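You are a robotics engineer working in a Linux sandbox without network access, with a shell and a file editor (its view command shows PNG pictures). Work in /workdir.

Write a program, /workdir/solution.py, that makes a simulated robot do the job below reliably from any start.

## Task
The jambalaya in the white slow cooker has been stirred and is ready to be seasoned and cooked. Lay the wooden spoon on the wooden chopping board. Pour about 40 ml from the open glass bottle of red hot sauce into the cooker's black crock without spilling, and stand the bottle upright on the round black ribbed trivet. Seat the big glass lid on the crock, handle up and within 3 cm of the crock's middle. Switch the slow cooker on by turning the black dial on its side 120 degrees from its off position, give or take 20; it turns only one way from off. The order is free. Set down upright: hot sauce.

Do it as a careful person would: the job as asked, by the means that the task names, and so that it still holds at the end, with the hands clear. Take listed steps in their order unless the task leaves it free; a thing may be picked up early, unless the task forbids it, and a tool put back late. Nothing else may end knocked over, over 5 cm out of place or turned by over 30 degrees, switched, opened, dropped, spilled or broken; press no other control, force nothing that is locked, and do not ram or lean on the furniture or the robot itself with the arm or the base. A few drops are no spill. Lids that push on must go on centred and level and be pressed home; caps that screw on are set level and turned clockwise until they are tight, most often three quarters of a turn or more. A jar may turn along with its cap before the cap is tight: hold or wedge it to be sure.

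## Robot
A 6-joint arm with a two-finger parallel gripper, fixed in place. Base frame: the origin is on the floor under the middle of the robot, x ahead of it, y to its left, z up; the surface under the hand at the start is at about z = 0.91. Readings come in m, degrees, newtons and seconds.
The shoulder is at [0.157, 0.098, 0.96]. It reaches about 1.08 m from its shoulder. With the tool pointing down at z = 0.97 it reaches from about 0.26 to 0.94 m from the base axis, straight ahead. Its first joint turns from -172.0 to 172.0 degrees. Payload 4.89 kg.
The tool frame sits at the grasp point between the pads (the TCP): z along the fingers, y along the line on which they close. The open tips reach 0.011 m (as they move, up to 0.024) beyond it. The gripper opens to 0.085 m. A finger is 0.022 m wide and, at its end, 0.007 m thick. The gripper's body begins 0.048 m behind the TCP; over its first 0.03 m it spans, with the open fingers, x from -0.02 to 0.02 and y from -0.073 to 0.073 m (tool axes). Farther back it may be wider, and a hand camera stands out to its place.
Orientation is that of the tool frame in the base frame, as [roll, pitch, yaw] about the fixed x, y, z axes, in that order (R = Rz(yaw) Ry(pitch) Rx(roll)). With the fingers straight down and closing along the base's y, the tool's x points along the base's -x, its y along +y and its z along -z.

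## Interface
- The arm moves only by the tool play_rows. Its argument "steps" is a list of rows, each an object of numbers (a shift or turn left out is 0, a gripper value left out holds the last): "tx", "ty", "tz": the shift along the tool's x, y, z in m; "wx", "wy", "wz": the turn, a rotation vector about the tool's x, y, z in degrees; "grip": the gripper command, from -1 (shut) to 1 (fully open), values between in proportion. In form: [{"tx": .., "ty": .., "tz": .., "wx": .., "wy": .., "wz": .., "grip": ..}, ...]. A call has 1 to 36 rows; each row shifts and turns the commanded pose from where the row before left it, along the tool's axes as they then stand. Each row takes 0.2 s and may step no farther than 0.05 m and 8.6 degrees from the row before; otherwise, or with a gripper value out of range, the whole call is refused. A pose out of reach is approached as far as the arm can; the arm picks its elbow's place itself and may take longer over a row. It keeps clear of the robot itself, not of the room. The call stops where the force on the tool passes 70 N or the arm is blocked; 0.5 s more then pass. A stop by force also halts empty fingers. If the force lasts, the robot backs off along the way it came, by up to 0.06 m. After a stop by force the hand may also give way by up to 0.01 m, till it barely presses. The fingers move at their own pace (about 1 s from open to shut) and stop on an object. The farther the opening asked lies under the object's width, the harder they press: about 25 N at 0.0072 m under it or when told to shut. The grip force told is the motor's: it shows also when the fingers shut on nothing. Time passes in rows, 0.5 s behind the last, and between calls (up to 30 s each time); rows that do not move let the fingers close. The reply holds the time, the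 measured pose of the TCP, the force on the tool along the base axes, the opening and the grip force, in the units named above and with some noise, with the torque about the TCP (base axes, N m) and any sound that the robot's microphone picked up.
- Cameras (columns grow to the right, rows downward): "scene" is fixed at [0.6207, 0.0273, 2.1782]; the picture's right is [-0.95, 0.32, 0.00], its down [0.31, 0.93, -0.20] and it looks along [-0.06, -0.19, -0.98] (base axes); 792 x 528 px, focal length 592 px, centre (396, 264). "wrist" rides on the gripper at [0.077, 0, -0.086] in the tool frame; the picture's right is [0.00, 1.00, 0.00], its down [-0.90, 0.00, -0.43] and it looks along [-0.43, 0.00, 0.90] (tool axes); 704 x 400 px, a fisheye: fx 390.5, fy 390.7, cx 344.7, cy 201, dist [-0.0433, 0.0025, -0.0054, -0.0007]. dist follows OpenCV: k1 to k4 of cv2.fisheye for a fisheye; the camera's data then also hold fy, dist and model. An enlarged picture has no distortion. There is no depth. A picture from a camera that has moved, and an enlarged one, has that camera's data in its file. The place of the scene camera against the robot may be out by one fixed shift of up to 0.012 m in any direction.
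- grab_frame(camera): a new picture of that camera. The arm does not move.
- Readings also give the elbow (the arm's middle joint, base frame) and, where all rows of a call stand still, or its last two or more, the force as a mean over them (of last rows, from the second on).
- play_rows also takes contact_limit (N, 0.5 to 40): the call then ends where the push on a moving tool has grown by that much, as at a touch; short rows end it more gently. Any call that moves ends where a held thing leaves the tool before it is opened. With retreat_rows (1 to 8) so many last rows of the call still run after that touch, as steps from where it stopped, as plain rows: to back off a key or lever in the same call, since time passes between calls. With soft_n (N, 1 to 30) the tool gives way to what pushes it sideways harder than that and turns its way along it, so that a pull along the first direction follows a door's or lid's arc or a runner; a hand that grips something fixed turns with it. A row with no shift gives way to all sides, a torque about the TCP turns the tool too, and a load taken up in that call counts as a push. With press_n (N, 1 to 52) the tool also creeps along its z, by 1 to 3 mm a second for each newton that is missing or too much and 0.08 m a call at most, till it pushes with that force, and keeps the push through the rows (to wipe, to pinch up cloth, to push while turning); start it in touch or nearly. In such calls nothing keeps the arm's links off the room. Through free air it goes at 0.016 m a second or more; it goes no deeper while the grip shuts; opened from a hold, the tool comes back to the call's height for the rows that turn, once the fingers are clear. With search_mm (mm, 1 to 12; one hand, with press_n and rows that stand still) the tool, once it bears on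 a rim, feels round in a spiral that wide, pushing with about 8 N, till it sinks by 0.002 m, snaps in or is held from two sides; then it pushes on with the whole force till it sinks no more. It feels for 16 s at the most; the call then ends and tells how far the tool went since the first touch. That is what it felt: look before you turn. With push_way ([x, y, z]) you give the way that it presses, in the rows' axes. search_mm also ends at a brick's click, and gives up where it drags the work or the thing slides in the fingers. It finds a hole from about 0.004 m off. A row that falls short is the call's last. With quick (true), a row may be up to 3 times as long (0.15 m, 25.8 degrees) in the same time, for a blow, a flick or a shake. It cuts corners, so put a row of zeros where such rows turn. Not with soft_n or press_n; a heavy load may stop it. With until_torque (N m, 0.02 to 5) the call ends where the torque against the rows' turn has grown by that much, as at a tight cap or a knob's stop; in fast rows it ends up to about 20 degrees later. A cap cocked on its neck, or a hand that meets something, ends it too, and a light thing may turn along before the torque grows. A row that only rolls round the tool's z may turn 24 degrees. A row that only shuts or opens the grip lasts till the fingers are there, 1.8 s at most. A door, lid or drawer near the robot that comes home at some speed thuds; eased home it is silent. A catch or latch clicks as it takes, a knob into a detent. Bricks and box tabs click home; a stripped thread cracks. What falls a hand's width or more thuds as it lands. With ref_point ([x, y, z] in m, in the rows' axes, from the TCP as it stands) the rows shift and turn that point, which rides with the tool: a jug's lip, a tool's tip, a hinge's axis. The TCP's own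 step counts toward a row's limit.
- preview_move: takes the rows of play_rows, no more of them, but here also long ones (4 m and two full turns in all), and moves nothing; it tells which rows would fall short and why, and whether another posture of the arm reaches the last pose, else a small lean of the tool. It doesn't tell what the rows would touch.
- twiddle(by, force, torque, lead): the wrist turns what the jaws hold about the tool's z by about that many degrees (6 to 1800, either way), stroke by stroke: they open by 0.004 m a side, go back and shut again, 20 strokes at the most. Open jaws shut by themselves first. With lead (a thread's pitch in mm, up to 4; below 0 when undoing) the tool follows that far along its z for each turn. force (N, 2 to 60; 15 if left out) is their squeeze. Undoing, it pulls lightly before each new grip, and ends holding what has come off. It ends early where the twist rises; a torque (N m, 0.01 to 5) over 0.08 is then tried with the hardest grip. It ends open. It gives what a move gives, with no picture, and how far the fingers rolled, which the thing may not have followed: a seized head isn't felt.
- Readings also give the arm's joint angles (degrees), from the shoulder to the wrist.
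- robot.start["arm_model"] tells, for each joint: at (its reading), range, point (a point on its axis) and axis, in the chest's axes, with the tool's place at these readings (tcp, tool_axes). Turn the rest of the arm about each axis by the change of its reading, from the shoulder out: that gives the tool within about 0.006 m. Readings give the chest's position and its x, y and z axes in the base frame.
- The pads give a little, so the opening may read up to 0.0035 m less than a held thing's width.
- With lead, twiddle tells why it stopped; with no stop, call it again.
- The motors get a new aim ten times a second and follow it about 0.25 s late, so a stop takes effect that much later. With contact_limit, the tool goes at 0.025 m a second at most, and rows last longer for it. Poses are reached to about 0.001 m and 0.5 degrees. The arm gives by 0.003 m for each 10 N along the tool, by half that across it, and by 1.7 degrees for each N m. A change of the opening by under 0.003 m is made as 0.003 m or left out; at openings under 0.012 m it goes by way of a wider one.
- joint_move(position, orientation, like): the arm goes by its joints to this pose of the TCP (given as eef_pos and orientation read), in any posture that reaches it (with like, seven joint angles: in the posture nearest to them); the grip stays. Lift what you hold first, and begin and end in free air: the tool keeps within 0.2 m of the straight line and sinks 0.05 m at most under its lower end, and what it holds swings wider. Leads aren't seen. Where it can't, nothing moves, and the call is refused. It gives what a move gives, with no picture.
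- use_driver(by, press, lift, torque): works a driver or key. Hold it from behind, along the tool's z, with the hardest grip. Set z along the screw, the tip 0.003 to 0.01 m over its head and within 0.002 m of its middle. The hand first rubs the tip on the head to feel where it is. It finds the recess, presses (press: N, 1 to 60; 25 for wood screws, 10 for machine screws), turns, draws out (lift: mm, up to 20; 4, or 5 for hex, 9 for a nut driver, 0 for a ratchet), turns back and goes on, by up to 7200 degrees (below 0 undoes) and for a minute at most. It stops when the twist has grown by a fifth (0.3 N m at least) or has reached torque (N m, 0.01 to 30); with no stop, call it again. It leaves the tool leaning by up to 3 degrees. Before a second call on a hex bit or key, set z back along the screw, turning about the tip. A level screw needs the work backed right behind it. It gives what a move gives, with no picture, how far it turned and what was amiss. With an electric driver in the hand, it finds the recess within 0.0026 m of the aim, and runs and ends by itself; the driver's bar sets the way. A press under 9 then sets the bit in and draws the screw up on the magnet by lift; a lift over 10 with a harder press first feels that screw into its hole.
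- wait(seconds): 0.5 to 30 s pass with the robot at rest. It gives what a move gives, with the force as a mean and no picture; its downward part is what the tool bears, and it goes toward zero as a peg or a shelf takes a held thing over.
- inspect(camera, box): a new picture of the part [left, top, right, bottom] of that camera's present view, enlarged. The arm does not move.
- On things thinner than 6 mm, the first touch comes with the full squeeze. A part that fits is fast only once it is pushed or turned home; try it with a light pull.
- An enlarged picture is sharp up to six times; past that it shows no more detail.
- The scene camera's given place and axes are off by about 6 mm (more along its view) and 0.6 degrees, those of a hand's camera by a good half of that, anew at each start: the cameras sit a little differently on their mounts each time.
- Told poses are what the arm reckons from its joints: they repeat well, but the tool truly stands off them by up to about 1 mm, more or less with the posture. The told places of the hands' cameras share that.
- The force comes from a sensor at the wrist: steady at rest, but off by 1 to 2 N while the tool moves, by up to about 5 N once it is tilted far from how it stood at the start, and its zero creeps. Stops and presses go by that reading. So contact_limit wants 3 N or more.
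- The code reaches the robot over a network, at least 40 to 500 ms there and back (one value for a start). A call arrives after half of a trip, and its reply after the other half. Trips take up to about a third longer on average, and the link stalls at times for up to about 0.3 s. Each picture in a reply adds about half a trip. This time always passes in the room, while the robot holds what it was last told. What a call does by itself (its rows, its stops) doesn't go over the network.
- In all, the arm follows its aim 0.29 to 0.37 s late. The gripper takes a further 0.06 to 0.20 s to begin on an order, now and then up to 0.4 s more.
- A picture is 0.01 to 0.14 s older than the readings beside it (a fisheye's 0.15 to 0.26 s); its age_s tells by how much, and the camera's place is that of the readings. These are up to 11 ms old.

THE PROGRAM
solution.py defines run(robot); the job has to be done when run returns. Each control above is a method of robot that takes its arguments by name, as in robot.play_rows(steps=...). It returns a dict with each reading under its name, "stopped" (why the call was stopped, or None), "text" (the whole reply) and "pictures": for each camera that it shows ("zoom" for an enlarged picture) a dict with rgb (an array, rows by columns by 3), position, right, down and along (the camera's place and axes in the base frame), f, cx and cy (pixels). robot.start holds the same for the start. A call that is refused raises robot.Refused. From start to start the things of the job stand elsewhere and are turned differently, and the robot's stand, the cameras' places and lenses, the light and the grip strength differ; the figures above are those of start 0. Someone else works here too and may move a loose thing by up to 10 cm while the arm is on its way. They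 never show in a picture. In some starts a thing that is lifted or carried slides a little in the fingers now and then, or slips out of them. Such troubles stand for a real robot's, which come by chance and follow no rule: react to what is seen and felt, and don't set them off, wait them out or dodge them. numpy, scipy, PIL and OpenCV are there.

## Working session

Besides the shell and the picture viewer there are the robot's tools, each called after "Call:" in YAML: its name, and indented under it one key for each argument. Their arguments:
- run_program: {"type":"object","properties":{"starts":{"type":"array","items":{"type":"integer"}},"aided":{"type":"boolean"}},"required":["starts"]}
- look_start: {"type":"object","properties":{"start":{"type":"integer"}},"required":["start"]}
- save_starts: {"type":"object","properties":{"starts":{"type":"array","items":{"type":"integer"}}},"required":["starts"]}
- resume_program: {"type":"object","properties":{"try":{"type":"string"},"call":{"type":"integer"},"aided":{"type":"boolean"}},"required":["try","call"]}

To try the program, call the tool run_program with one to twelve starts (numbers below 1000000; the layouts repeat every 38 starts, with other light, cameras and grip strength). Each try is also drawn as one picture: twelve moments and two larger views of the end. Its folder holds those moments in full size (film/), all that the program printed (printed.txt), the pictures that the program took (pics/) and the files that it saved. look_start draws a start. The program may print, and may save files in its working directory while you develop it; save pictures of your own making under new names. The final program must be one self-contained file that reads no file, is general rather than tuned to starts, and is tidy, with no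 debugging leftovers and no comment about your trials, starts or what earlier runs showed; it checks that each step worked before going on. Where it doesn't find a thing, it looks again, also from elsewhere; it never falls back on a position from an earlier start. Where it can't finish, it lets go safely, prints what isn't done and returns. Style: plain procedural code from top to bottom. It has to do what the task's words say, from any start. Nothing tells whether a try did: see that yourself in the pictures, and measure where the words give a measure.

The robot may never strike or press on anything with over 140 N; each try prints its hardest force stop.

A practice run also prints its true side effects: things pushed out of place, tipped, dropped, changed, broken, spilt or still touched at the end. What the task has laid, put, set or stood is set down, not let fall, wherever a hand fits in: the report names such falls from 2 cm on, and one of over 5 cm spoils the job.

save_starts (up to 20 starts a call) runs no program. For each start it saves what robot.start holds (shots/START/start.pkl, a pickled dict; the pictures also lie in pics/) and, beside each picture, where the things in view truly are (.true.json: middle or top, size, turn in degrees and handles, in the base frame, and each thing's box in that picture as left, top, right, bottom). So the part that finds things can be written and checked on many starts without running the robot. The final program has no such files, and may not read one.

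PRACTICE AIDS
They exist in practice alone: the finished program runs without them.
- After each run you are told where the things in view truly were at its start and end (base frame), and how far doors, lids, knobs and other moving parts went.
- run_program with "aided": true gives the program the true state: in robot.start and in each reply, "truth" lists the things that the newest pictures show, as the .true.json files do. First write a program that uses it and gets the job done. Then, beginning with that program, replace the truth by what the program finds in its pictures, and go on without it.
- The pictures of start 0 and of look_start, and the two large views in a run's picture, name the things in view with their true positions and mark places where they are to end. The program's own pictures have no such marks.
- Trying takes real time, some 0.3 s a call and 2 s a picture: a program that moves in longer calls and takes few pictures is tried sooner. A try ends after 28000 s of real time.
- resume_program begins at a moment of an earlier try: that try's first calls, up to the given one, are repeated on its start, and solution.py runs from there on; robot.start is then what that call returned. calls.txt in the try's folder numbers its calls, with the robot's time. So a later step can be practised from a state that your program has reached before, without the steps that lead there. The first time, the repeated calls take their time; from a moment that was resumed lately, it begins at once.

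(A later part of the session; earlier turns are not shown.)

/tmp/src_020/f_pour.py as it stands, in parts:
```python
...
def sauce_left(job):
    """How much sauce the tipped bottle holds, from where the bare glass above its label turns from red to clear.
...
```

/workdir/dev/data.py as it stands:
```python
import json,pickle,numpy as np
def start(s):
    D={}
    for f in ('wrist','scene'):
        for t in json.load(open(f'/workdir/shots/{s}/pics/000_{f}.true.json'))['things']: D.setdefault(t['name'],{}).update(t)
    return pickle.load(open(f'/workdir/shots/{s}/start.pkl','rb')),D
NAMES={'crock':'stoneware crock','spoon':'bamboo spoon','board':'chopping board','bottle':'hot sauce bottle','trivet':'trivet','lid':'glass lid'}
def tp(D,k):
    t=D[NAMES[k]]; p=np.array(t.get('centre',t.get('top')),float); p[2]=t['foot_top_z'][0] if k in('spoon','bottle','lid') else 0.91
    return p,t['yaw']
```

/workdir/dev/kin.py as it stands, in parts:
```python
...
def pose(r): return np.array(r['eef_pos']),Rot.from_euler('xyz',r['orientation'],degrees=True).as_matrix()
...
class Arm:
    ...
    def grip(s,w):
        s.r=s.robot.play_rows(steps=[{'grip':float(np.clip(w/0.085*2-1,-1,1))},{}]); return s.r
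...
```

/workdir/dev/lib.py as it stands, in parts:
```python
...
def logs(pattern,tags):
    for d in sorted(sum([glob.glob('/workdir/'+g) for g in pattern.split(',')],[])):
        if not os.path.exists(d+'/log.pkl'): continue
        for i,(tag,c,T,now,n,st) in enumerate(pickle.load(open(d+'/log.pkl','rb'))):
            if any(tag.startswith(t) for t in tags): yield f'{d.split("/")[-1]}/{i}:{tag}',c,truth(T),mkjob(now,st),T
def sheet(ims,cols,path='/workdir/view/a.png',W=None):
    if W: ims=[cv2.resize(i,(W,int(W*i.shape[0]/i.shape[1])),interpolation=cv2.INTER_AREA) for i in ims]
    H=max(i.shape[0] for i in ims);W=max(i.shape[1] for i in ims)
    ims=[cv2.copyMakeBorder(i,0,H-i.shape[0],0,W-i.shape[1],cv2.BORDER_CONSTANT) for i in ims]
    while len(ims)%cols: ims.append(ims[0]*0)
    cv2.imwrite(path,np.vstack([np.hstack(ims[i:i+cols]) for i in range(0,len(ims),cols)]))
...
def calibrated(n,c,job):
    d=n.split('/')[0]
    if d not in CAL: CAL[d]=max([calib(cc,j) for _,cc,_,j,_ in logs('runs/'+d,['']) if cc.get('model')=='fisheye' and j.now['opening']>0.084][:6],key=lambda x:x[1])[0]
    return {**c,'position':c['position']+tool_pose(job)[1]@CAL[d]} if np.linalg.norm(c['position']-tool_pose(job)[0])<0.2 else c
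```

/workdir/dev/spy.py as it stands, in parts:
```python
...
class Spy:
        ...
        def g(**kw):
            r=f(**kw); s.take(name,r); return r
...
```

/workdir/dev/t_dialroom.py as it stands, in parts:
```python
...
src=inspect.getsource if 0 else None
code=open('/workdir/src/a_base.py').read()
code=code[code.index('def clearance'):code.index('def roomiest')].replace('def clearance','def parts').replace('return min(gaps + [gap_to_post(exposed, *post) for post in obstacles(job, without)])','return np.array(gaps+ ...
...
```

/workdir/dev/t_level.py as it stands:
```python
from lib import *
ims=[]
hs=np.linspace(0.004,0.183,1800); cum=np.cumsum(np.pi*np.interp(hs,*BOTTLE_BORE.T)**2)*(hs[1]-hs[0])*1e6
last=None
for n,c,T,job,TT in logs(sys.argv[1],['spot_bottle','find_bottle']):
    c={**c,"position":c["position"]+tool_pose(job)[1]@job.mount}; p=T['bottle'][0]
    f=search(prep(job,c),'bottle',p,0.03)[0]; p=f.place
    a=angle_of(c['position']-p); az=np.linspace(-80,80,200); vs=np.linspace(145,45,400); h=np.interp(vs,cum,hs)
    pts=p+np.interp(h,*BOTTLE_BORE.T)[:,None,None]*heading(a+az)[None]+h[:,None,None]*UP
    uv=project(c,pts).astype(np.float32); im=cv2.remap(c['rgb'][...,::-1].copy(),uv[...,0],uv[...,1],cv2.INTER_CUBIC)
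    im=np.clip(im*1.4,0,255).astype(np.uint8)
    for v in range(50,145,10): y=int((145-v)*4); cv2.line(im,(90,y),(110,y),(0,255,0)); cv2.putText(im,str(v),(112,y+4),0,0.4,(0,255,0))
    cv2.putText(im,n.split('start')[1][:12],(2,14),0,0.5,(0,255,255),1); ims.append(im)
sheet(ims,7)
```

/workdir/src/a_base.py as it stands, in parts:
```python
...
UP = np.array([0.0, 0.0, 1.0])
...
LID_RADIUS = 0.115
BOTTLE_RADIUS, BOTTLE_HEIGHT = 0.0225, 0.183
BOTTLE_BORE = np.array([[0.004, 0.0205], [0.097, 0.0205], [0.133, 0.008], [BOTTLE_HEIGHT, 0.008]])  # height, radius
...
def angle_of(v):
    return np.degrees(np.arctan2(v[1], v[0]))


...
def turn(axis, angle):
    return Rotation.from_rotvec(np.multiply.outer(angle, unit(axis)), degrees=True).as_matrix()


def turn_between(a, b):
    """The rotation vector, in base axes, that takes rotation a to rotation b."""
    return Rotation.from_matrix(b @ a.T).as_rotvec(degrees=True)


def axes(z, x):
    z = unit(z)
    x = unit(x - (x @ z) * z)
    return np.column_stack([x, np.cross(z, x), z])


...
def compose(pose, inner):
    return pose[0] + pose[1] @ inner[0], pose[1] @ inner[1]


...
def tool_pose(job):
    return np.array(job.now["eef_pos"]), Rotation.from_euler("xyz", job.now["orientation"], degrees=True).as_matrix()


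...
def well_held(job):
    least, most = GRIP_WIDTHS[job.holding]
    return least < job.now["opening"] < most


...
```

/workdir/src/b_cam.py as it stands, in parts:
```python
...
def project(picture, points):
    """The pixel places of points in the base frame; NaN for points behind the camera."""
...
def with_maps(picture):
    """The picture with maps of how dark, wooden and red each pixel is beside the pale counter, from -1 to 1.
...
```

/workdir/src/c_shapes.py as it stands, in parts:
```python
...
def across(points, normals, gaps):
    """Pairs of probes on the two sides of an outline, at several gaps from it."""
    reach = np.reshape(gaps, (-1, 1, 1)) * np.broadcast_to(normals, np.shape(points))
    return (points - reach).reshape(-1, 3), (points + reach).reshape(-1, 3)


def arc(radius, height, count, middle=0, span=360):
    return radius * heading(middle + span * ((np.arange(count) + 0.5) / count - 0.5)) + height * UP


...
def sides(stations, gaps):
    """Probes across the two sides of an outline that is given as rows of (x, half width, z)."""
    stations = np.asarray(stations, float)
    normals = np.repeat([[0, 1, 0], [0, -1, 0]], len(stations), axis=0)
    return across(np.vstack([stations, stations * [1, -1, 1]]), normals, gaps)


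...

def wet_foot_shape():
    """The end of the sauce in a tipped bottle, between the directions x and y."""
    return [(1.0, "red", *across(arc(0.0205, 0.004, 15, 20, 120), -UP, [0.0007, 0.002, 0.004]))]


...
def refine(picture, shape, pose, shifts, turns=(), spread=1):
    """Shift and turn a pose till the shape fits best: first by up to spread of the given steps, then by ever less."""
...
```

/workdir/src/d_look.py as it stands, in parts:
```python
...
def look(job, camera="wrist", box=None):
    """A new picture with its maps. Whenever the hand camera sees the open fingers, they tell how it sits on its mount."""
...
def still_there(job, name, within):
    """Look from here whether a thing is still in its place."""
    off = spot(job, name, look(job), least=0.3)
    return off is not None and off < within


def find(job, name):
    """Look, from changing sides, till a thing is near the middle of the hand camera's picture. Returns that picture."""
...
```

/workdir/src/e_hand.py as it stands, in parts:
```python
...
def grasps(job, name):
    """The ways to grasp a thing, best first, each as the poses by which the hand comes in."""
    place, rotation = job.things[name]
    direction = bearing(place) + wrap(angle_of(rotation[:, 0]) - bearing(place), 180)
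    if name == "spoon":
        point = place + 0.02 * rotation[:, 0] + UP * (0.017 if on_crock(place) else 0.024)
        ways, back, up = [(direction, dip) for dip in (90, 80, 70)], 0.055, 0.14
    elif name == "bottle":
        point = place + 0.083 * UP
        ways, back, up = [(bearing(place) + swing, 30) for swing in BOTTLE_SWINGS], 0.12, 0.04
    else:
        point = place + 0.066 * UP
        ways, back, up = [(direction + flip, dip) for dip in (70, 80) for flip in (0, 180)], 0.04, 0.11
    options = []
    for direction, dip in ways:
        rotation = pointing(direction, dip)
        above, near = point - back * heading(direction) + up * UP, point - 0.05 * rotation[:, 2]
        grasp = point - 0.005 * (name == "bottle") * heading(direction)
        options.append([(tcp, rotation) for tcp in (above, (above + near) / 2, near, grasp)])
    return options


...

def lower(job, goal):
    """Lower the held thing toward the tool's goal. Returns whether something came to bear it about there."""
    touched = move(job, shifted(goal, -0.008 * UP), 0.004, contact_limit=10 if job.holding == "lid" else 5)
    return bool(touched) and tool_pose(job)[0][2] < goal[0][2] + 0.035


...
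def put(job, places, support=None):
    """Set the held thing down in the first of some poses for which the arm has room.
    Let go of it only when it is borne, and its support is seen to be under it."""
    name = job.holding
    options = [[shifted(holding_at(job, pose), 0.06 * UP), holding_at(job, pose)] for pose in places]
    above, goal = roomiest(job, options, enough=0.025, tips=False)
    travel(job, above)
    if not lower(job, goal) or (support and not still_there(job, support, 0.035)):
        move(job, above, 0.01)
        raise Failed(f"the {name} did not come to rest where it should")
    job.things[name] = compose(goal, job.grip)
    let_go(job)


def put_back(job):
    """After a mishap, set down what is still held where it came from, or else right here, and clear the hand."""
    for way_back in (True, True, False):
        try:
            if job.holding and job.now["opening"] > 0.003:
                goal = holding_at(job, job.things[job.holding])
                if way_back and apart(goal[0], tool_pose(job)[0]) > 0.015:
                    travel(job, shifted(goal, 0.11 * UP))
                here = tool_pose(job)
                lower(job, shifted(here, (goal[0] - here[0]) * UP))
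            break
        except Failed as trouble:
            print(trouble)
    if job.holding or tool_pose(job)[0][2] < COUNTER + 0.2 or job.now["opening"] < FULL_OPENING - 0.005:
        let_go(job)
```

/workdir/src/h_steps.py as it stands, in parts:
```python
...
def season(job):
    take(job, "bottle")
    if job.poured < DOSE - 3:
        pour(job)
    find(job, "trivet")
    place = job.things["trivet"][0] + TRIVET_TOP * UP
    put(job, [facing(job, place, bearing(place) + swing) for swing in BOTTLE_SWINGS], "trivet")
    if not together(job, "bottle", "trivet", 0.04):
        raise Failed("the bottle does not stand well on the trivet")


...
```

View /workdir/view/a.png

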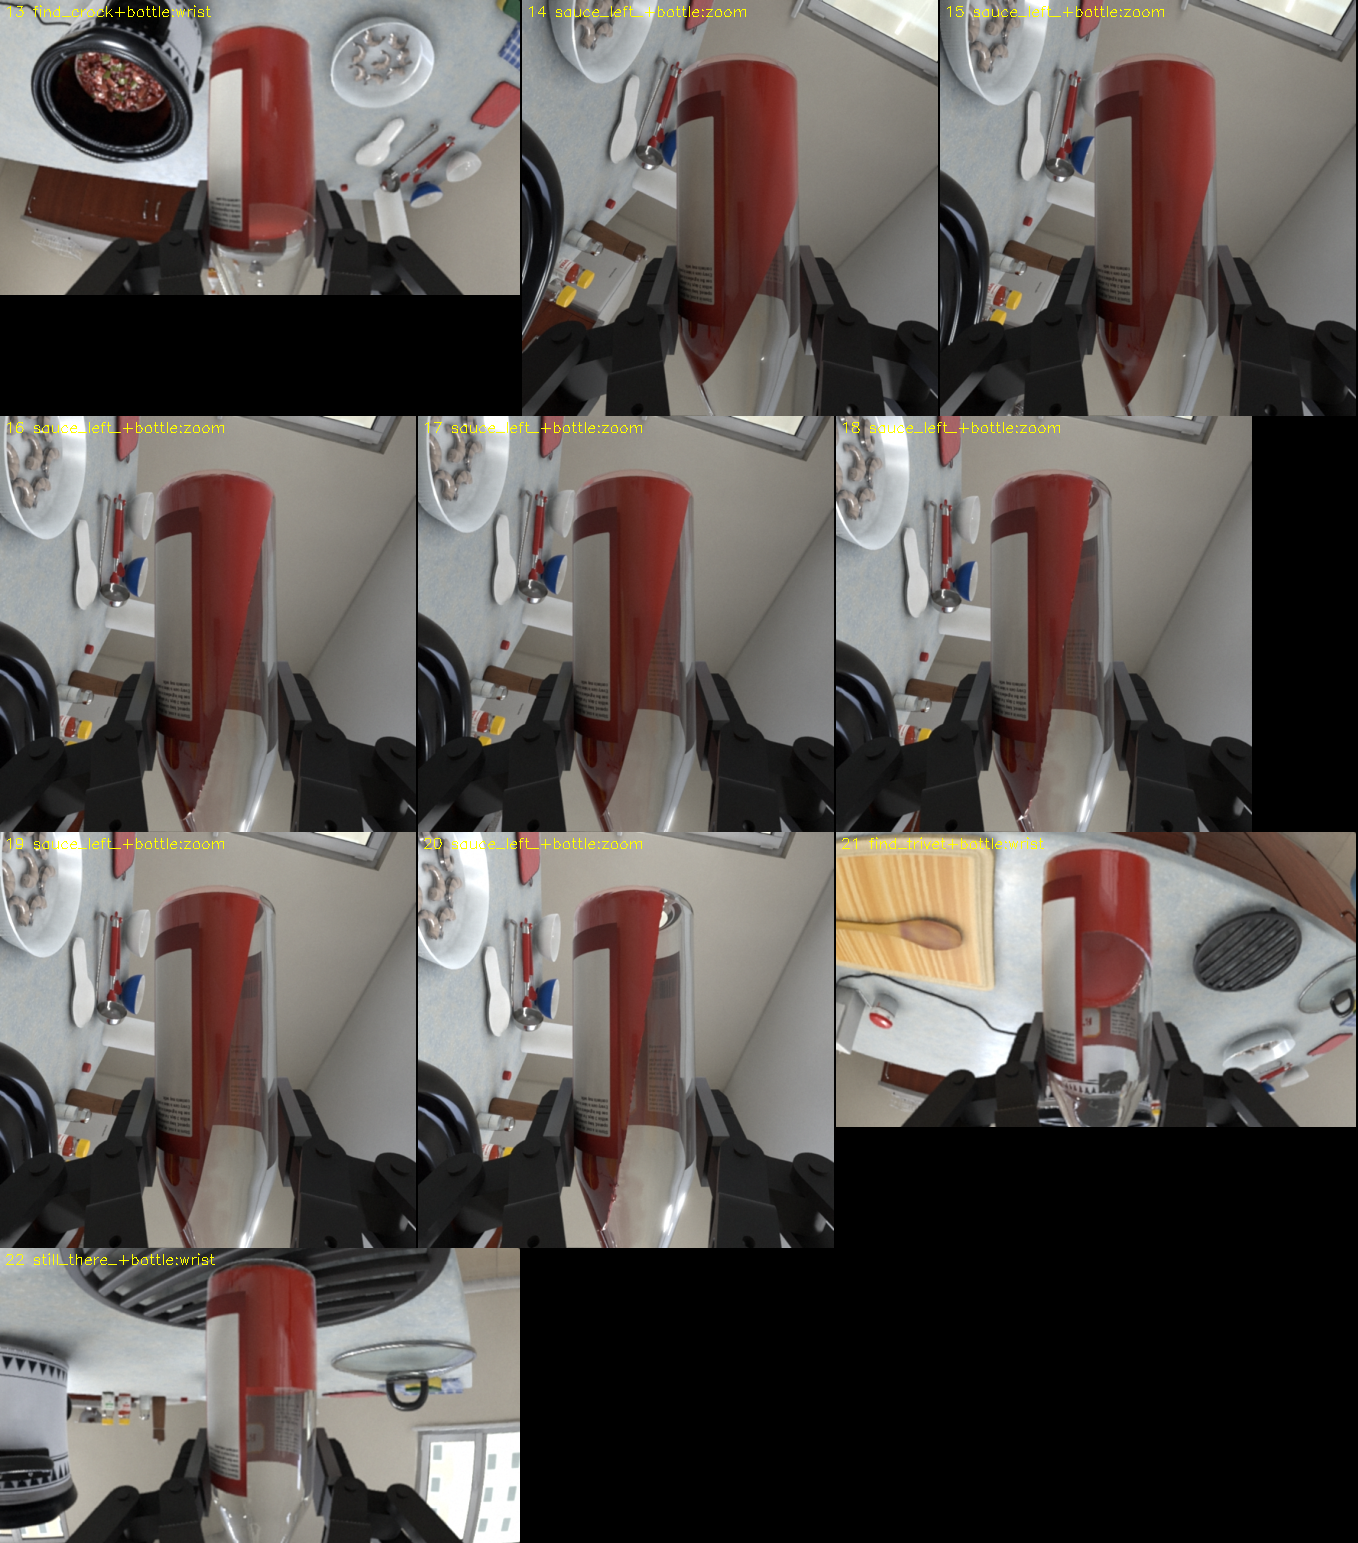

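```bash
cd /workdir/dev && cat > t_hold.py <<'E'
from lib import *
def foot_shape(r):
    gaps=[0.0005,0.0012,0.003]
    return [(0.5,'red',*across(arc(r,0.004,11,0,120),-UP,gaps)),(0.5,'red',*sides([[0.0025,r-0.00015,h] for h in np.linspace(0.006,0.013,6)],gaps))]
def fit_hold(pic,job,r=0.0205):
    tool=tool_pose(job); place,rot=compose(tool,job.grip)
    rot=rot@turn(UP,angle_of(rot.T@(pic['position']-place)))
    f=refine(pic,foot_shape(r),(place,rot),[0.002*rot[:,2],0.004*rot[:,0],0.001*rot[:,1]],spread=8)
    return f,rot.T@(f.place-place)
ims=[]
for n,c,T,job,raw in logs(sys.argv[1],['find_trivet+bottle','find_crock+bottle','still_there_+bottle']):
    c={**c,"position":c["position"]+tool_pose(job)[1]@job.mount}; pic=with_maps(c)
    f,d=fit_hold(pic,job)
    tool=tool_pose(job); place,rot=compose(tool,job.grip); rot=rot@turn(UP,angle_of(rot.T@(pic['position']-place)))
    tc=rot.T@(np.array(raw['bottle']['centre'])-place-0.0915*rot[:,2])
    print(n.ljust(52),'%.2f'%f.score,(d*1e3).round(1),'-> tilt %.1f'%np.degrees(np.arctan2(d[0],0.083-d[2])),'| true centre',(tc*1e3).round(0),'tilt',raw['bottle'].get('tilt'),'model %.0f'%np.degrees(np.arccos(min(rot[2,2],1))))
    im=cv2.resize(c['rgb'][:110,245:445,::-1],None,fx=2,fy=2,interpolation=cv2.INTER_CUBIC)
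    for _,_,a,b in foot_shape(0.0205):
        for u,v in project(pic,f.place+((a+b)/2)@f.pose[1].T): cv2.circle(im,(int((u-245+.5)*2),int((v+.5)*2)),1,(0,255,0),-1)
    cv2.putText(im,n[2:24],(2,210),0,0.5,(0,255,255),1); ims.append(im)
sheet(ims[-24:],4)
E
python t_hold.py 'runs/019*,runs/020*,runs/021*'
```

```text
019_start11/13:find_crock+bottle:wrist               0.84 [10.1  0.1  7.3] -> tilt 7.6 | true centre [-3.  1.  0.] tilt 30 model 30
019_start11/21:find_trivet+bottle:wrist              0.64 [ 4.9 -0.4 -1.5] -> tilt 3.3 | true centre [ 0. -1. -6.] tilt 28 model 30
019_start12/13:find_crock+bottle:wrist               0.83 [10.9  0.3  1.1] -> tilt 7.6 | true centre [ 3.  1. -5.] tilt 28 model 30
019_start12/18:find_trivet+bottle:wrist              0.81 [14.2  0.3  0.7] -> tilt 9.8 | true centre [ 0.  1. -6.] tilt 32 model 30
019_start13/13:find_crock+bottle:wrist               0.83 [ 9.3 -0.4  5. ] -> tilt 6.8 | true centre [-2. -1. -0.] tilt 30 model 30
019_start13/20:find_trivet+bottle:wrist              0.83 [ 6.8 -0.6  3. ] -> tilt 4.8 | true centre [-2. -0. -0.] tilt 30 model 30
019_start14/17:find_crock+bottle:wrist               0.83 [2.9 0.5 1.2] -> tilt 2.0 | true centre [-2.  0. -3.] tilt 26 model 30
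019_start14/25:find_trivet+bottle:wrist              0.70 [ 4.3 -0.3 -7.8] -> tilt 2.7 | true centre [  5.   1. -11.] tilt 25 model 30
019_start15/18:find_crock+bottle:wrist               0.85 [11.8 -0.1  6.3] -> tilt 8.7 | true centre [-0. -0.  0.] tilt 30 model 30
019_start15/23:find_trivet+bottle:wrist              0.80 [ 8.9 -0.7  4.5] -> tilt 6.5 | true centre [-0. -0. -0.] tilt 30 model 30
019_start16/13:find_crock+bottle:wrist               0.86 [ 7.8 -0.5  2.1] -> tilt 5.5 | true centre [ 1.  0. -4.] tilt 28 model 30
019_start16/19:find_trivet+bottle:wrist              0.82 [ 4.4 -0.6 -1.4] -> tilt 3.0 | true centre [ 1.  1. -6.] tilt 27 model 30
020_start15/13:find_crock+bottle:wrist               0.85 [11.3 -0.3  6. ] -> tilt 8.3 | true centre [-1. -0.  0.] tilt 30 model 30
020_start15/19:find_trivet+bottle:wrist              0.80 [ 8.2 -0.5  4.2] -> tilt 6.0 | true centre [ 0. -0.  0.] tilt 30 model 30
020_start15/20:still_there_+bottle:wrist             0.77 [11.9  0.2  5.8] -> tilt 8.7 | true centre [ 0. -0.  0.] tilt 0 model 0
020_start19/13:find_crock+bottle:wrist               0.77 [ 9.2 -1.   5.5] -> tilt 6.8 | true centre [-2. -0.  0.] tilt 30 model 30
020_start19/21:find_trivet+bottle:wrist              0.80 [ 3.7 -1.4  2. ] -> tilt 2.6 | true centre [-2. -1. -0.] tilt 30 model 30
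020_start19/22:still_there_+bottle:wrist             0.78 [ 8.7 -1.6  5. ] -> tilt 6.4 | true centre [-2. -0.  0.] tilt 0 model 0
020_start20/27:find_crock+bottle:wrist               0.87 [9.8 0.3 4.5] -> tilt 7.1 | true centre [-1. -1. -2.] tilt 30 model 31
020_start20/33:find_trivet+bottle:wrist              0.81 [ 6.9 -0.4  3.1] -> tilt 4.9 | true centre [-2. -1. -2.] tilt 31 model 31
020_start20/34:still_there_+bottle:wrist             0.79 [15.  -0.1  7.5] -> tilt 11.2 | true centre [-2. -1. -1.] tilt 3 model 0
020_start21/13:find_crock+bottle:wrist               0.73 [7.3 0.2 4.8] -> tilt 5.3 | true centre [-3.  0.  0.] tilt 30 model 30
020_start21/18:find_trivet+bottle:wrist              0.73 [6.4 0.2 4.3] -> tilt 4.6 | true centre [-2. -1. -0.] tilt 30 model 30
020_start21/19:still_there_+bottle:wrist             0.81 [7.6 0.5 4.9] -> tilt 5.6 | true centre [-2. -0.  0.] tilt 0 model 0
020_start23/13:find_crock+bottle:wrist               0.74 [11.7  0.4  6.6] -> tilt 8.7 | true centre [2. 1. 0.] tilt 31 model 31
020_start23/20:find_trivet+bottle:wrist              0.62 [12.7  0.2  6. ] -> tilt 9.4 | true centre [-1.  1. -3.] tilt 32 model 30
020_start23/21:still_there_+bottle:wrist             0.70 [14.9  0.4  7.3] -> tilt 11.1 | true centre [-1.  0. -2.] tilt 2 model 0
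020_start24/13:find_crock+bottle:wrist               0.88 [12.  -0.1  4.3] -> tilt 8.6 | true centre [ 1. -0. -1.] tilt 30 model 30
020_start24/21:find_trivet+bottle:wrist              0.81 [12.8 -0.6 -1. ] -> tilt 8.7 | true centre [ 1. -0. -7.] tilt 31 model 30
020_start24/22:still_there_+bottle:wrist             0.73 [18.7 -0.3  1.4] -> tilt 12.9 | true centre [-0. -0. -8.] tilt 4 model 0
020_start25/13:find_crock+bottle:wrist               0.82 [10.1 -0.1  4.9] -> tilt 7.4 | true centre [ 1.  1. -0.] tilt 30 model 30
020_start25/18:find_trivet+bottle:wrist              0.79 [ 6.8 -0.3  2.9] -> tilt 4.9 | true centre [ 1.  1. -0.] tilt 30 model 30
020_start25/19:still_there_+bottle:wrist             0.79 [10.5 -0.5  5. ] -> tilt 7.7 | true centre [2. 1. 0.] tilt 0 model 0
020_start35/13:find_crock+bottle:wrist               0.85 [8.7 0.4 6.1] -> tilt 6.4 | true centre [-4.  1. -0.] tilt 30 model 30
020_start35/17:find_trivet+bottle:wrist              0.72 [ 7.3 -0.   5.3] -> tilt 5.4 | true centre [-4.  1. -0.] tilt 30 model 30
020_start35/18:still_there_+bottle:wrist             0.83 [7.5 0.  5.4] -> tilt 5.5 | true centre [-4.  0.  0.] tilt 0 model 0
021_start20/13:find_crock+bottle:wrist               0.87 [10.4 -0.1  5.8] -> tilt 7.7 | true centre [-0.  0. -0.] tilt 30 model 30
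021_start20/21:find_trivet+bottle:wrist              0.78 [18.5 -0.8  5.4] -> tilt 13.4 | true centre [-4. -0. -3.] tilt 40 model 30
021_start20/22:still_there_+bottle:wrist             0.79 [22.4 -0.1  8.3] -> tilt 16.7 | true centre [-4.  0. -3.] tilt 10 model 0
021_start26/17:find_crock+bottle:wrist               0.83 [ 9.7 -0.3  5.6] -> tilt 7.2 | true centre [ 1. -0. -0.] tilt 30 model 30
021_start26/23:find_trivet+bottle:wrist              0.84 [ 6.7 -0.4  1. ] -> tilt 4.7 | true centre [ 2. -0. -3.] tilt 29 model 30
021_start26/24:still_there_+bottle:wrist             0.82 [9.2 0.1 2.4] -> tilt 6.5 | true centre [ 1.  0. -2.] tilt 0 model 0
021_start27/13:find_crock+bottle:wrist               0.86 [11.5  0.1  7. ] -> tilt 8.6 | true centre [-2.  1. -0.] tilt 30 model 30
021_start27/18:find_trivet+bottle:wrist              0.55 [11.8  0.2  7.1] -> tilt 8.9 | true centre [-1.  1. -0.] tilt 30 model 30
021_start27/19:still_there_+bottle:wrist             0.86 [12.1 -0.3  7.5] -> tilt 9.1 | true centre [-2.  1.  0.] tilt 0 model 0
021_start28/13:find_crock+bottle:wrist               0.85 [13.1 -0.5  6.6] -> tilt 9.8 | true centre [ 1. -1.  0.] tilt 30 model 30
021_start28/24:find_trivet+bottle:wrist              0.70 [11.7 -0.4  6. ] -> tilt 8.6 | true centre [1. 0. 1.] tilt 31 model 30
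021_start28/25:still_there_+bottle:wrist             0.78 [18.9 -0.7  8.9] -> tilt 14.3 | true centre [-2. -0. -1.] tilt 4 model 0
021_start29/13:find_crock+bottle:wrist               0.79 [ 7.8 -0.1  4.1] -> tilt 5.6 | true centre [-1. -0.  0.] tilt 30 model 30
021_start29/18:find_trivet+bottle:wrist              0.80 [6.6 0.  3.3] -> tilt 4.8 | true centre [-1. -0. -0.] tilt 30 model 30
021_start29/19:still_there_+bottle:wrist             0.75 [8.5 0.3 3.9] -> tilt 6.1 | true centre [-1.  0.  0.] tilt 0 model 0
021_start30/13:find_crock+bottle:wrist               0.78 [12.5  1.   7.7] -> tilt 9.5 | true centre [-0.  0.  0.] tilt 30 model 30
021_start30/20:find_trivet+bottle:wrist              0.59 [5.2 0.1 3.1] -> tilt 3.7 | true centre [-1.  1.  0.] tilt 30 model 30
021_start30/21:still_there_+bottle:wrist             0.69 [13.8  0.4  8.8] -> tilt 10.5 | true centre [-1.  0.  0.] tilt 0 model 0
```

View /workdir/view/a.png

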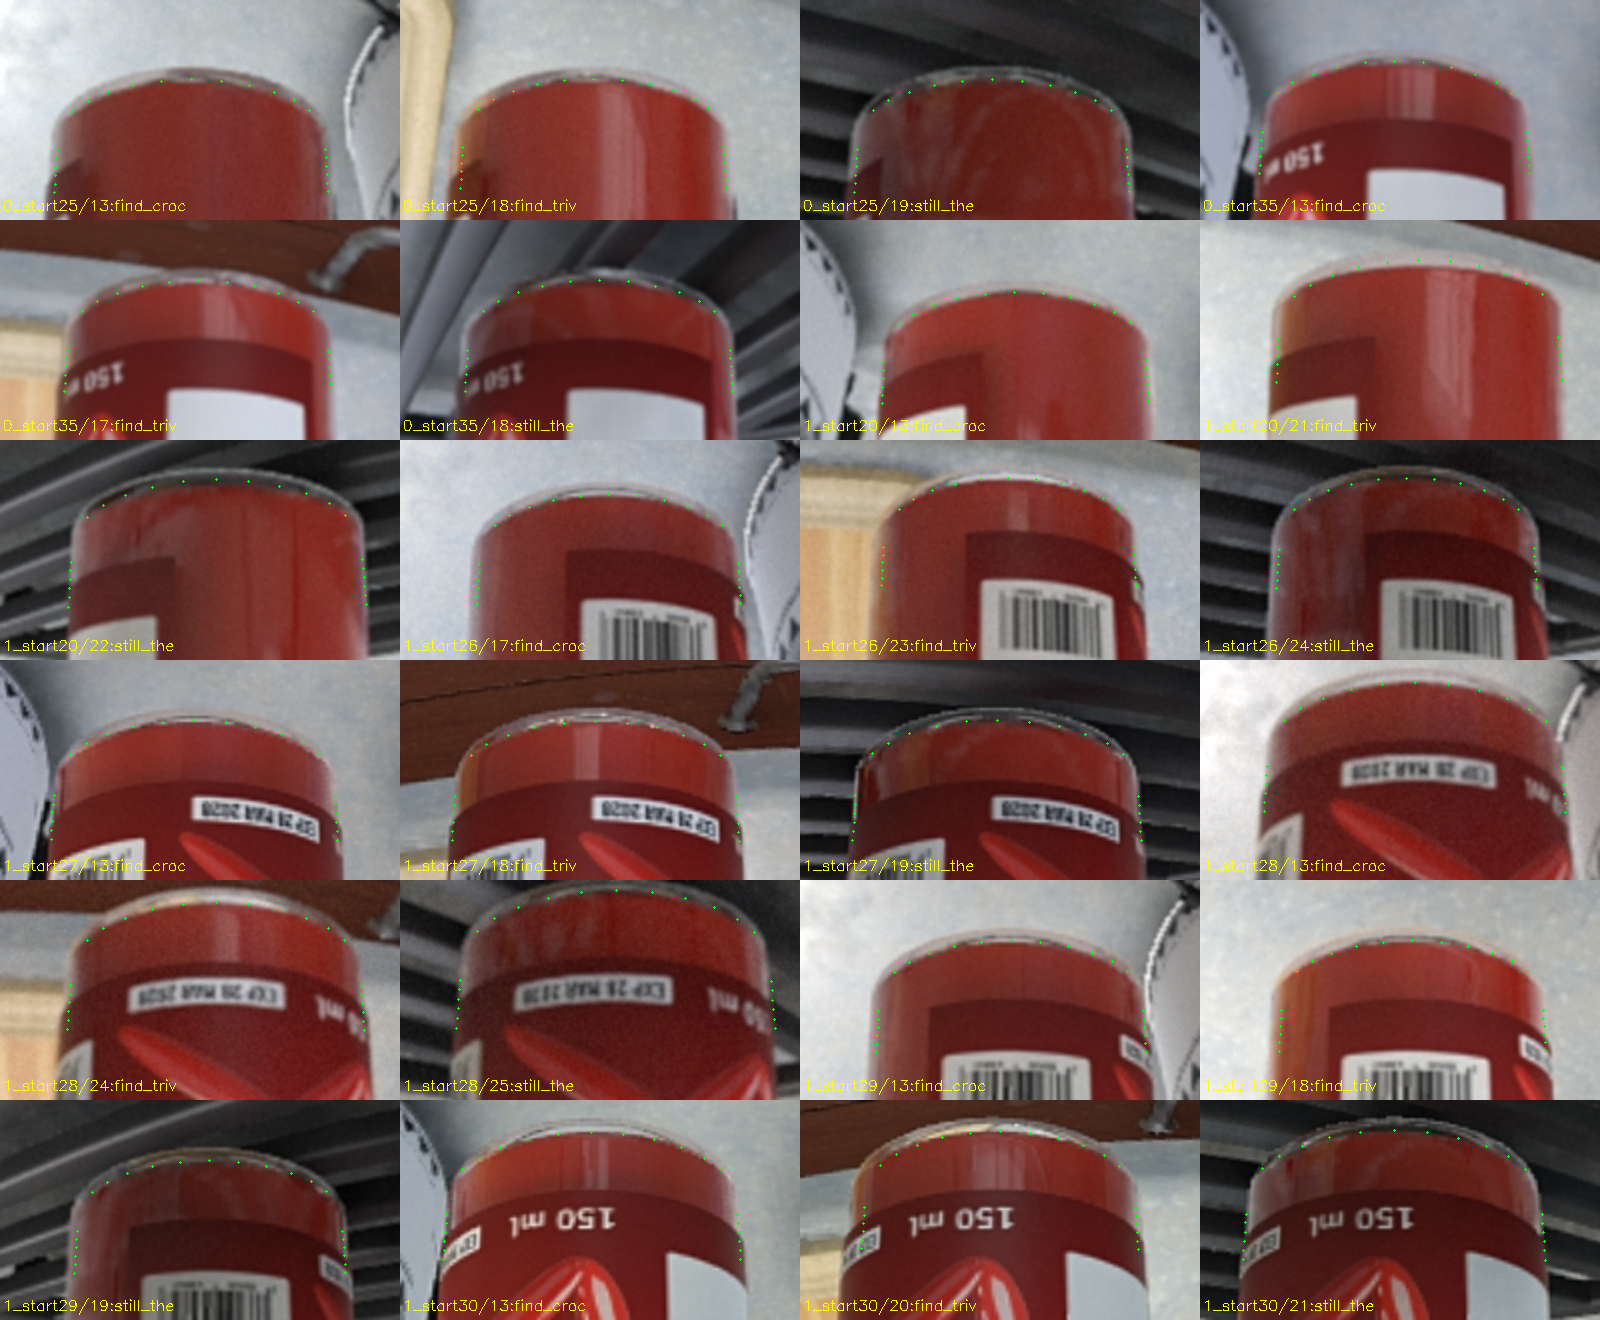

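```bash
cd /workdir/dev && python t_level.py 'runs/021*'; for d in ../runs/021*; do echo $d $(grep " sauce " $d/printed.txt | awk '{print $3}'); done; cat t_vol4.py
```

```text
../runs/021_start20 108.2 108.3 91.6 90.2 76.0 75.1 63.8
../runs/021_start26 133.9 134.1 113.1 97.3 94.6
../runs/021_start27 102.0 102.9 80.3 65.2
../runs/021_start28 137.2 136.9 120.1 119.0 102.2 101.8 104.5 101.6 101.1 96.7
../runs/021_start29 96.7 98.7 72.4 60.9
../runs/021_start30 94.0 93.2 64.5 57.1 57.2 48.0
from lib import *
import lib
ims=[]
for n,c,T,job,TT in logs(sys.argv[1],['sauce_left']):
    picture=with_maps({**c,"position":c["position"]+tool_pose(job)[1]@job.mount})
    place, rotation = compose(tool_pose(job), job.grip); p0=place
    toward = rotation.T @ (picture["position"] - place)
    x, y = rotation @ heading(angle_of(toward)), rotation @ heading(angle_of(toward) + 90)
    foot = np.column_stack([x, -np.sign(y[2]) * y, rotation[:, 2]])
    f = refine(picture, wet_foot_shape(), (place, foot), [0.002 * rotation[:, 2]], spread=8); place=f.place
    eye = rotation.T @ (picture["position"] - place)
    wall = np.vstack([arc(np.interp(h, *BOTTLE_BORE.T), h, 120, angle_of(eye), 110) for h in np.linspace(0.095, 0.103, 5)])
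    rays = wall[:, None] + (wall - eye)[:, None] * np.linspace(0, 0.5, 100)[:, None]
    inside = np.hypot(rays[..., 0], rays[..., 1]) < np.interp(rays[..., 2], *BOTTLE_BORE.T) + 1e-6
    lowest = np.where(inside, rays @ rotation[2], np.inf).min(axis=1)
    tint = sample(picture, "tint", place + wall @ rotation.T)
    tilt=np.degrees(np.arccos(rotation[2,2])); vols=np.array([volume(tilt,l) for l in lowest])
    im=np.full((200,400,3),255,np.uint8)
    for v in range(20,160,20): cv2.line(im,(int(v*2.5),0),(int(v*2.5),200),(200,200,200) if v!=100 else (0,0,0))
    for t in (0,0.2,0.4,0.6,1): cv2.line(im,(0,int(170-t*120)),(400,int(170-t*120)),(200,200,200) if t else (0,0,0))
    for v,t in zip(vols,tint):
        if np.isfinite(t): cv2.circle(im,(int(v*2.5),int(170-t*120)),1,(0,0,200))
    lib.look=lambda *a,**k:picture; v=sauce_left(job)
    if v: cv2.line(im,(int(v*2.5),0),(int(v*2.5),200),(0,160,0),2)
    cv2.putText(im,f'{n.split("_start")[1].split(":")[0]} t{tilt:.0f} {v and round(v)} foot {(place-p0)@rotation[:,2]*1e3:.1f} {f.score:.2f}',(100,16),0,0.5,(0,0,0),1); ims.append(im)
sheet(ims,5)
```

View /workdir/view/a.png

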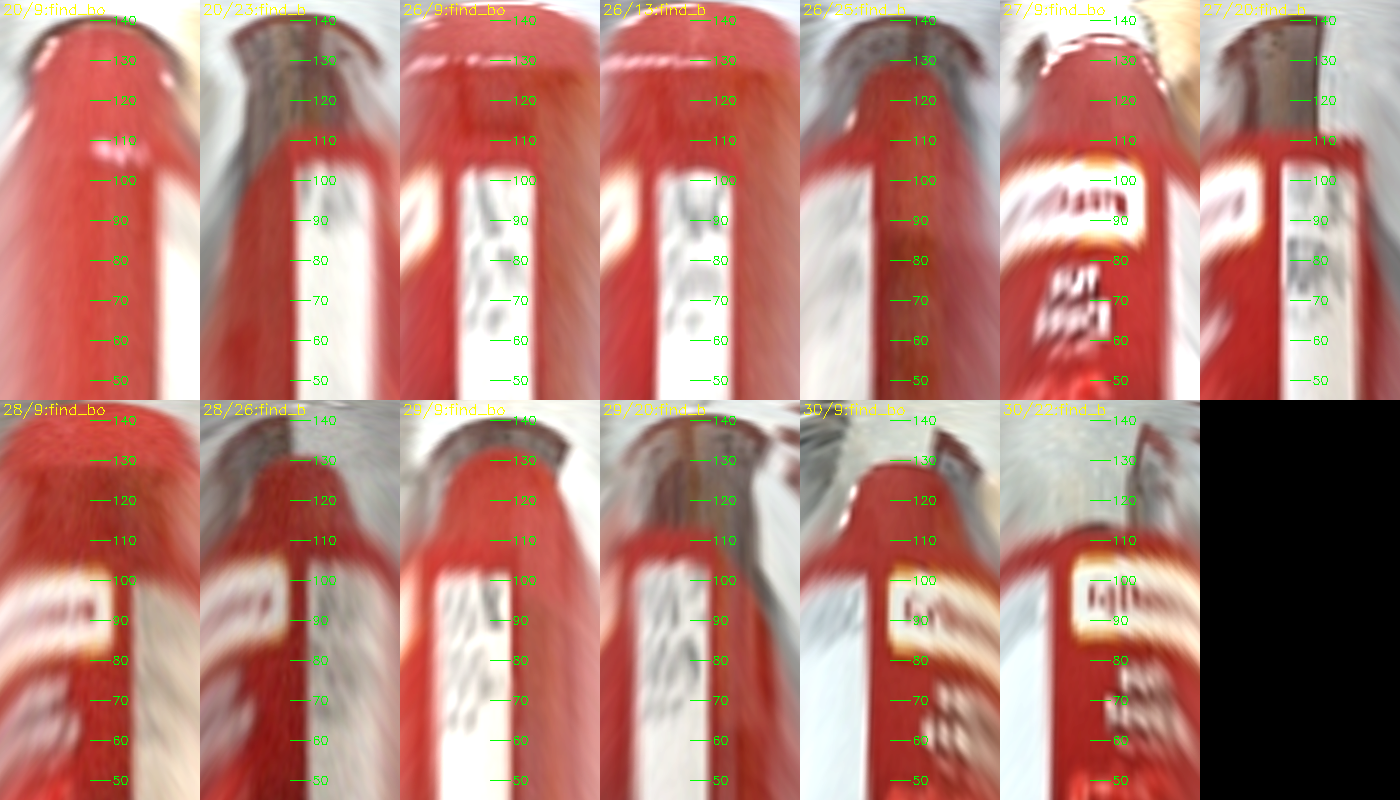

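```bash
cd /workdir/dev && cat > t_sens.py <<'E'
from lib import *
import lib
for n,c,T,job,TT in logs(sys.argv[1],['sauce_left']):
    picture=with_maps({**c,"position":c["position"]+tool_pose(job)[1]@job.mount})
    lib.look=lambda *a,**k:picture; g=job.grip; out=[]
    for a in (-10,-5,0,5,10):
        job.grip=compose((np.zeros(3),turn([0,1,0],a)),g)
        try: v=sauce_left(job)
        except Failed: v=-1
        out.append('%6.1f'%(v or 0))
    print(n.split(':')[0].ljust(18),*out)
E
python t_sens.py 'runs/021*,runs/020_start15'
```

```text
020_start15/14      141.0  132.0  129.7  127.7  128.0
020_start15/15        0.0  104.9  102.2  100.9  100.4
020_start15/16        0.0  105.6  102.4  100.1   99.2
020_start15/17        0.0   98.6   96.4   95.0   94.6
020_start15/18        0.0   94.9   92.4   90.3   89.8
021_start20/14      116.7  112.2  108.2  106.7  105.9
021_start20/15      115.3  111.7  108.3  106.8  106.6
021_start20/16      100.4   94.4   91.6   90.4   90.2
021_start20/17       96.3   92.2   90.2   89.2   89.2
021_start20/18       82.0   78.7   76.0   75.1   75.5
021_start20/19       79.7   76.6   75.1   74.2   73.8
021_start20/20       68.6   64.9   63.8   63.8   63.3
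021_start26/18      140.9  136.9  133.9  132.3  131.9
021_start26/19      140.1  137.3  134.1  132.8  132.0
021_start26/20        0.0  115.8  113.1  111.6  110.5
021_start26/21        0.0  100.1   97.3   95.9   95.1
021_start26/22        0.0   96.9   94.6   93.2   93.1
021_start27/14      109.1  105.3  102.0  100.2   99.7
021_start27/15      108.4  104.8  102.9  101.7  101.3
021_start27/16        0.0   83.8   80.3   78.3   77.5
021_start27/17        0.0   67.1   65.2   64.7   65.5
021_start28/14        0.0  140.4  137.2  135.9  135.4
021_start28/15        0.0  140.1  136.9  135.1  134.8
021_start28/16        0.0  123.1  120.1  118.8  118.4
021_start28/17        0.0  122.2  119.0  116.9  116.7
021_start28/18        0.0  104.8  102.2  101.1  100.0
021_start28/19        0.0  104.6  101.8  100.6   99.8
021_start28/20        0.0  107.1  104.5  102.9  102.4
021_start28/21        0.0  104.5  101.6   99.8   99.1
021_start28/22       55.1    0.0  101.1  100.6   99.4
021_start28/23        0.0   99.8   96.7   95.8   94.8
021_start29/14      140.7  100.0   96.7   94.5   94.5
021_start29/15      103.6  100.3   98.7   97.6   97.6
021_start29/16        0.0   74.9   72.4   70.5   70.3
021_start29/17        0.0   62.4   60.9   60.4   60.2
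021_start30/14      141.1   97.5   94.0   91.4   90.2
021_start30/15        0.0   95.2   93.2   92.0   91.1
021_start30/16        0.0   66.1   64.5   63.0   62.9
021_start30/17        0.0   58.4   57.1   55.7   55.0
021_start30/18        0.0   58.2   57.2   55.9   56.4
021_start30/19        0.0   50.4   48.0   47.9   48.2
```

```bash
cd /workdir && python - <<'E'
def sub(f,a,b):
    s=open(f).read(); assert s.count(a)==1,(f,a,s.count(a)); open(f,'w').write(s.replace(a,b))
sub('src/c_shapes.py','''def wet_foot_shape():''','''def foot_shape():
    """The foot of the held bottle, with the camera toward +x."""
    gaps, wall = [0.0005, 0.0012, 0.003], np.linspace([0.003, 0.0215, 0.006], [0.003, 0.0215, 0.013], 6)
    return [(0.5, "red", *across(arc(0.021, 0.004, 11, 0, 120), -UP, gaps)), (0.5, "red", *sides(wall, gaps))]


def wet_foot_shape():''')
sub('src/e_hand.py','''def lower(job, goal):''','''def check_lean(job):
    """The bottle can turn between the pads. Note how it is held now, from how near the camera its foot is."""
    picture = look(job)
    place, rotation = compose(tool_pose(job), job.grip)
    rotation = axes(rotation[:, 2], picture["position"] - place)
    fit = refine(picture, foot_shape(), (place, rotation), rotation.T * [[0.004], [0.001], [0.002]], spread=8)
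    if fit.score > 0.5:
        nearer, _, higher = rotation.T @ (fit.place - place)
        job.grip = compose((np.zeros(3), turn([0, 1, 0], angle_of([BOTTLE_GRASP - higher, nearer]))), job.grip)


def lower(job, goal):''')
sub('src/e_hand.py','point = place + 0.083 * UP','point = place + BOTTLE_GRASP * UP')
sub('src/a_base.py','BOTTLE_RADIUS, BOTTLE_HEIGHT = 0.0225, 0.183','BOTTLE_RADIUS, BOTTLE_HEIGHT, BOTTLE_GRASP = 0.0225, 0.183, 0.083')
sub('src/e_hand.py','still_there(job, support, 0.035)','still_there(job, support, 0.05)')
sub('src/h_steps.py','''    find(job, "trivet")
''','''    find(job, "trivet")
    check_lean(job)
''')
sub('src/e_hand.py','''    for way_back in (True, True, False):
''','''    if job.holding == "bottle" and well_held(job):
        check_lean(job)
    for way_back in (True, True, False):
''')
E
cd dev; cat > t_hold2.py <<'E'
from lib import *
import lib
for n,c,T,job,raw in logs(sys.argv[1],['find_trivet+bottle','find_crock+bottle','still_there_+bottle']):
    c={**c,"position":c["position"]+tool_pose(job)[1]@job.mount}; pic=with_maps(c)
    lib.look=lambda *a,**k:pic; g=job.grip
    m0=np.degrees(np.arccos(min(compose(tool_pose(job),job.grip)[1][2,2],1)))
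    t=time.time(); check_lean(job); t=time.time()-t
    a=turn_between(g[1],job.grip[1])[1]
    print(n.ljust(52),'lean %.1f'%a,'true','%.0f'%(raw['bottle']['tilt']-m0),'%.1fs'%t)
E
python t_hold2.py 'runs/016*,runs/019*,runs/020*,runs/021*' | grep -v find_crock
```

```text
016_start10/27:find_trivet+bottle:wrist              lean -3.2 true -5 0.1s
016_start4/37:find_trivet+bottle:wrist               lean -7.8 true -0 0.1s
016_start6/39:find_trivet+bottle:wrist               lean 0.6 true -1 0.1s
016_start7/43:find_trivet+bottle:wrist               lean 0.0 true -4 0.1s
016_start8/37:find_trivet+bottle:wrist               lean 4.2 true 0 0.1s
016_start9/35:find_trivet+bottle:wrist               lean 5.6 true -0 0.1s
019_start11/21:find_trivet+bottle:wrist              lean 1.8 true -2 0.1s
019_start12/18:find_trivet+bottle:wrist              lean 3.2 true 2 0.1s
019_start13/20:find_trivet+bottle:wrist              lean 0.2 true 0 0.1s
019_start14/25:find_trivet+bottle:wrist              lean 0.2 true -5 0.1s
019_start15/23:find_trivet+bottle:wrist              lean 0.3 true 0 0.1s
019_start16/19:find_trivet+bottle:wrist              lean 0.2 true -3 0.1s
020_start15/19:find_trivet+bottle:wrist              lean 1.0 true -0 0.1s
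020_start15/20:still_there_+bottle:wrist             lean 4.5 true -0 0.1s
020_start19/21:find_trivet+bottle:wrist              lean -0.8 true -0 0.1s
020_start19/22:still_there_+bottle:wrist             lean 0.5 true -0 0.1s
020_start20/33:find_trivet+bottle:wrist              lean -0.7 true 0 0.1s
020_start20/34:still_there_+bottle:wrist             lean 5.3 true 3 0.1s
020_start21/18:find_trivet+bottle:wrist              lean -0.1 true -0 0.1s
020_start21/19:still_there_+bottle:wrist             lean 0.6 true -0 0.1s
020_start23/20:find_trivet+bottle:wrist              lean 2.5 true 2 0.1s
020_start23/21:still_there_+bottle:wrist             lean 1.4 true 2 0.1s
020_start24/21:find_trivet+bottle:wrist              lean 4.2 true 1 0.1s
020_start24/22:still_there_+bottle:wrist             lean 8.5 true 4 0.1s
020_start25/18:find_trivet+bottle:wrist              lean 0.6 true 0 0.1s
020_start25/19:still_there_+bottle:wrist             lean 2.6 true -0 0.1s
020_start35/17:find_trivet+bottle:wrist              lean -0.0 true 0 0.1s
020_start35/18:still_there_+bottle:wrist             lean 0.5 true -0 0.1s
021_start20/21:find_trivet+bottle:wrist              lean 8.6 true 10 0.1s
021_start20/22:still_there_+bottle:wrist             lean 11.3 true 10 0.1s
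021_start26/23:find_trivet+bottle:wrist              lean -1.3 true -1 0.1s
021_start26/24:still_there_+bottle:wrist             lean 2.3 true -0 0.1s
021_start27/18:find_trivet+bottle:wrist              lean -1.8 true -0 0.1s
021_start27/19:still_there_+bottle:wrist             lean 3.5 true -0 0.1s
021_start28/24:find_trivet+bottle:wrist              lean 3.9 true 1 0.1s
021_start28/25:still_there_+bottle:wrist             lean 7.7 true 4 0.1s
021_start29/18:find_trivet+bottle:wrist              lean -1.2 true -0 0.1s
021_start29/19:still_there_+bottle:wrist             lean 1.4 true -0 0.1s
021_start30/20:find_trivet+bottle:wrist              lean 0.0 true -0 0.1s
021_start30/21:still_there_+bottle:wrist             lean 0.3 true -0 0.1s
```

```bash
cd /workdir && python - <<'E'
def sub(f,a,b):
    s=open(f).read(); assert s.count(a)==1,(f,a,s.count(a)); open(f,'w').write(s.replace(a,b))
sub('src/e_hand.py','''    fit = refine(picture, foot_shape(), (place, rotation), rotation.T * [[0.004], [0.001], [0.002]], spread=8)
''','''    view = axes(place - picture["position"], rotation[:, 2]).T * [[0.0015], [0.0005], [0.004]]
    fit = refine(picture, foot_shape(), (place, rotation), view, spread=12)
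''')
E
cd dev; python t_hold2.py 'runs/019*,runs/020*,runs/021*' | awk '{print $1,$3,$5,$6}' | column -c 200
```

```text
bash: column: command not found
```

```bash
cd /workdir/dev; python t_hold2.py 'runs/019*,runs/020*,runs/021*' | awk '{printf "%-30.30s %6s %4s %s\n", $1,$3,$5,$6}' | paste - - -
```

```text
019_start11/13:find_crock+bott    1.5   -0 0.3s	019_start11/21:find_trivet+bot    0.9   -2 0.3s	019_start12/13:find_crock+bott    1.3   -2 0.3s
019_start12/18:find_trivet+bot    3.3    2 0.3s	019_start13/13:find_crock+bott    0.7   -0 0.3s	019_start13/20:find_trivet+bot    0.1    0 0.3s
019_start14/17:find_crock+bott   -1.9   -4 0.3s	019_start14/25:find_trivet+bot    0.0   -5 0.3s	019_start15/18:find_crock+bott    3.8    0 0.4s
019_start15/23:find_trivet+bot   -0.2    0 0.4s	019_start16/13:find_crock+bott    0.6   -2 0.3s	019_start16/19:find_trivet+bot   -1.6   -3 0.3s
020_start15/13:find_crock+bott    2.8    0 0.3s	020_start15/19:find_trivet+bot    1.2   -0 0.3s	020_start15/20:still_there_+bo    2.4   -0 0.3s
020_start19/13:find_crock+bott    1.6   -0 0.3s	020_start19/21:find_trivet+bot   -2.2   -0 0.3s	020_start19/22:still_there_+bo    0.6   -0 0.3s
020_start20/27:find_crock+bott    2.3   -1 0.3s	020_start20/33:find_trivet+bot    0.5    0 0.4s	020_start20/34:still_there_+bo    5.2    3 0.3s
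020_start21/13:find_crock+bott   -0.2    0 0.3s	020_start21/18:find_trivet+bot   -0.2   -0 0.3s	020_start21/19:still_there_+bo    0.8   -0 0.3s
020_start23/13:find_crock+bott    4.0    0 0.3s	020_start23/20:find_trivet+bot    1.8    2 0.4s	020_start23/21:still_there_+bo    1.8    2 0.3s
020_start24/13:find_crock+bott    3.2    0 0.3s	020_start24/21:find_trivet+bot    4.2    1 0.3s	020_start24/22:still_there_+bo    8.8    4 0.3s
020_start25/13:find_crock+bott    2.3    0 0.3s	020_start25/18:find_trivet+bot    1.1    0 0.4s	020_start25/19:still_there_+bo    1.2   -0 0.3s
020_start35/13:find_crock+bott    0.2    0 0.4s	020_start35/17:find_trivet+bot    0.0    0 0.3s	020_start35/18:still_there_+bo    0.5   -0 0.3s
021_start20/13:find_crock+bott    2.2    0 0.3s	021_start20/21:find_trivet+bot    8.7   10 0.4s	021_start20/22:still_there_+bo   11.3   10 0.3s
021_start26/17:find_crock+bott    1.8    0 0.3s	021_start26/23:find_trivet+bot   -1.3   -1 0.3s	021_start26/24:still_there_+bo    1.5   -0 0.3s
021_start27/13:find_crock+bott    3.5   -0 0.3s	021_start27/18:find_trivet+bot   -1.0   -0 0.3s	021_start27/19:still_there_+bo    4.2   -0 0.3s
021_start28/13:find_crock+bott    4.0   -0 0.3s	021_start28/24:find_trivet+bot    4.6    1 0.3s	021_start28/25:still_there_+bo   10.4    4 0.3s
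021_start29/13:find_crock+bott    0.7    0 0.3s	021_start29/18:find_trivet+bot   -1.2   -0 0.3s	021_start29/19:still_there_+bo    1.3   -0 0.3s
021_start30/13:find_crock+bott    4.3    0 0.3s	021_start30/20:find_trivet+bot    2.6   -0 0.3s	021_start30/21:still_there_+bo    0.4   -0 0.3s
```

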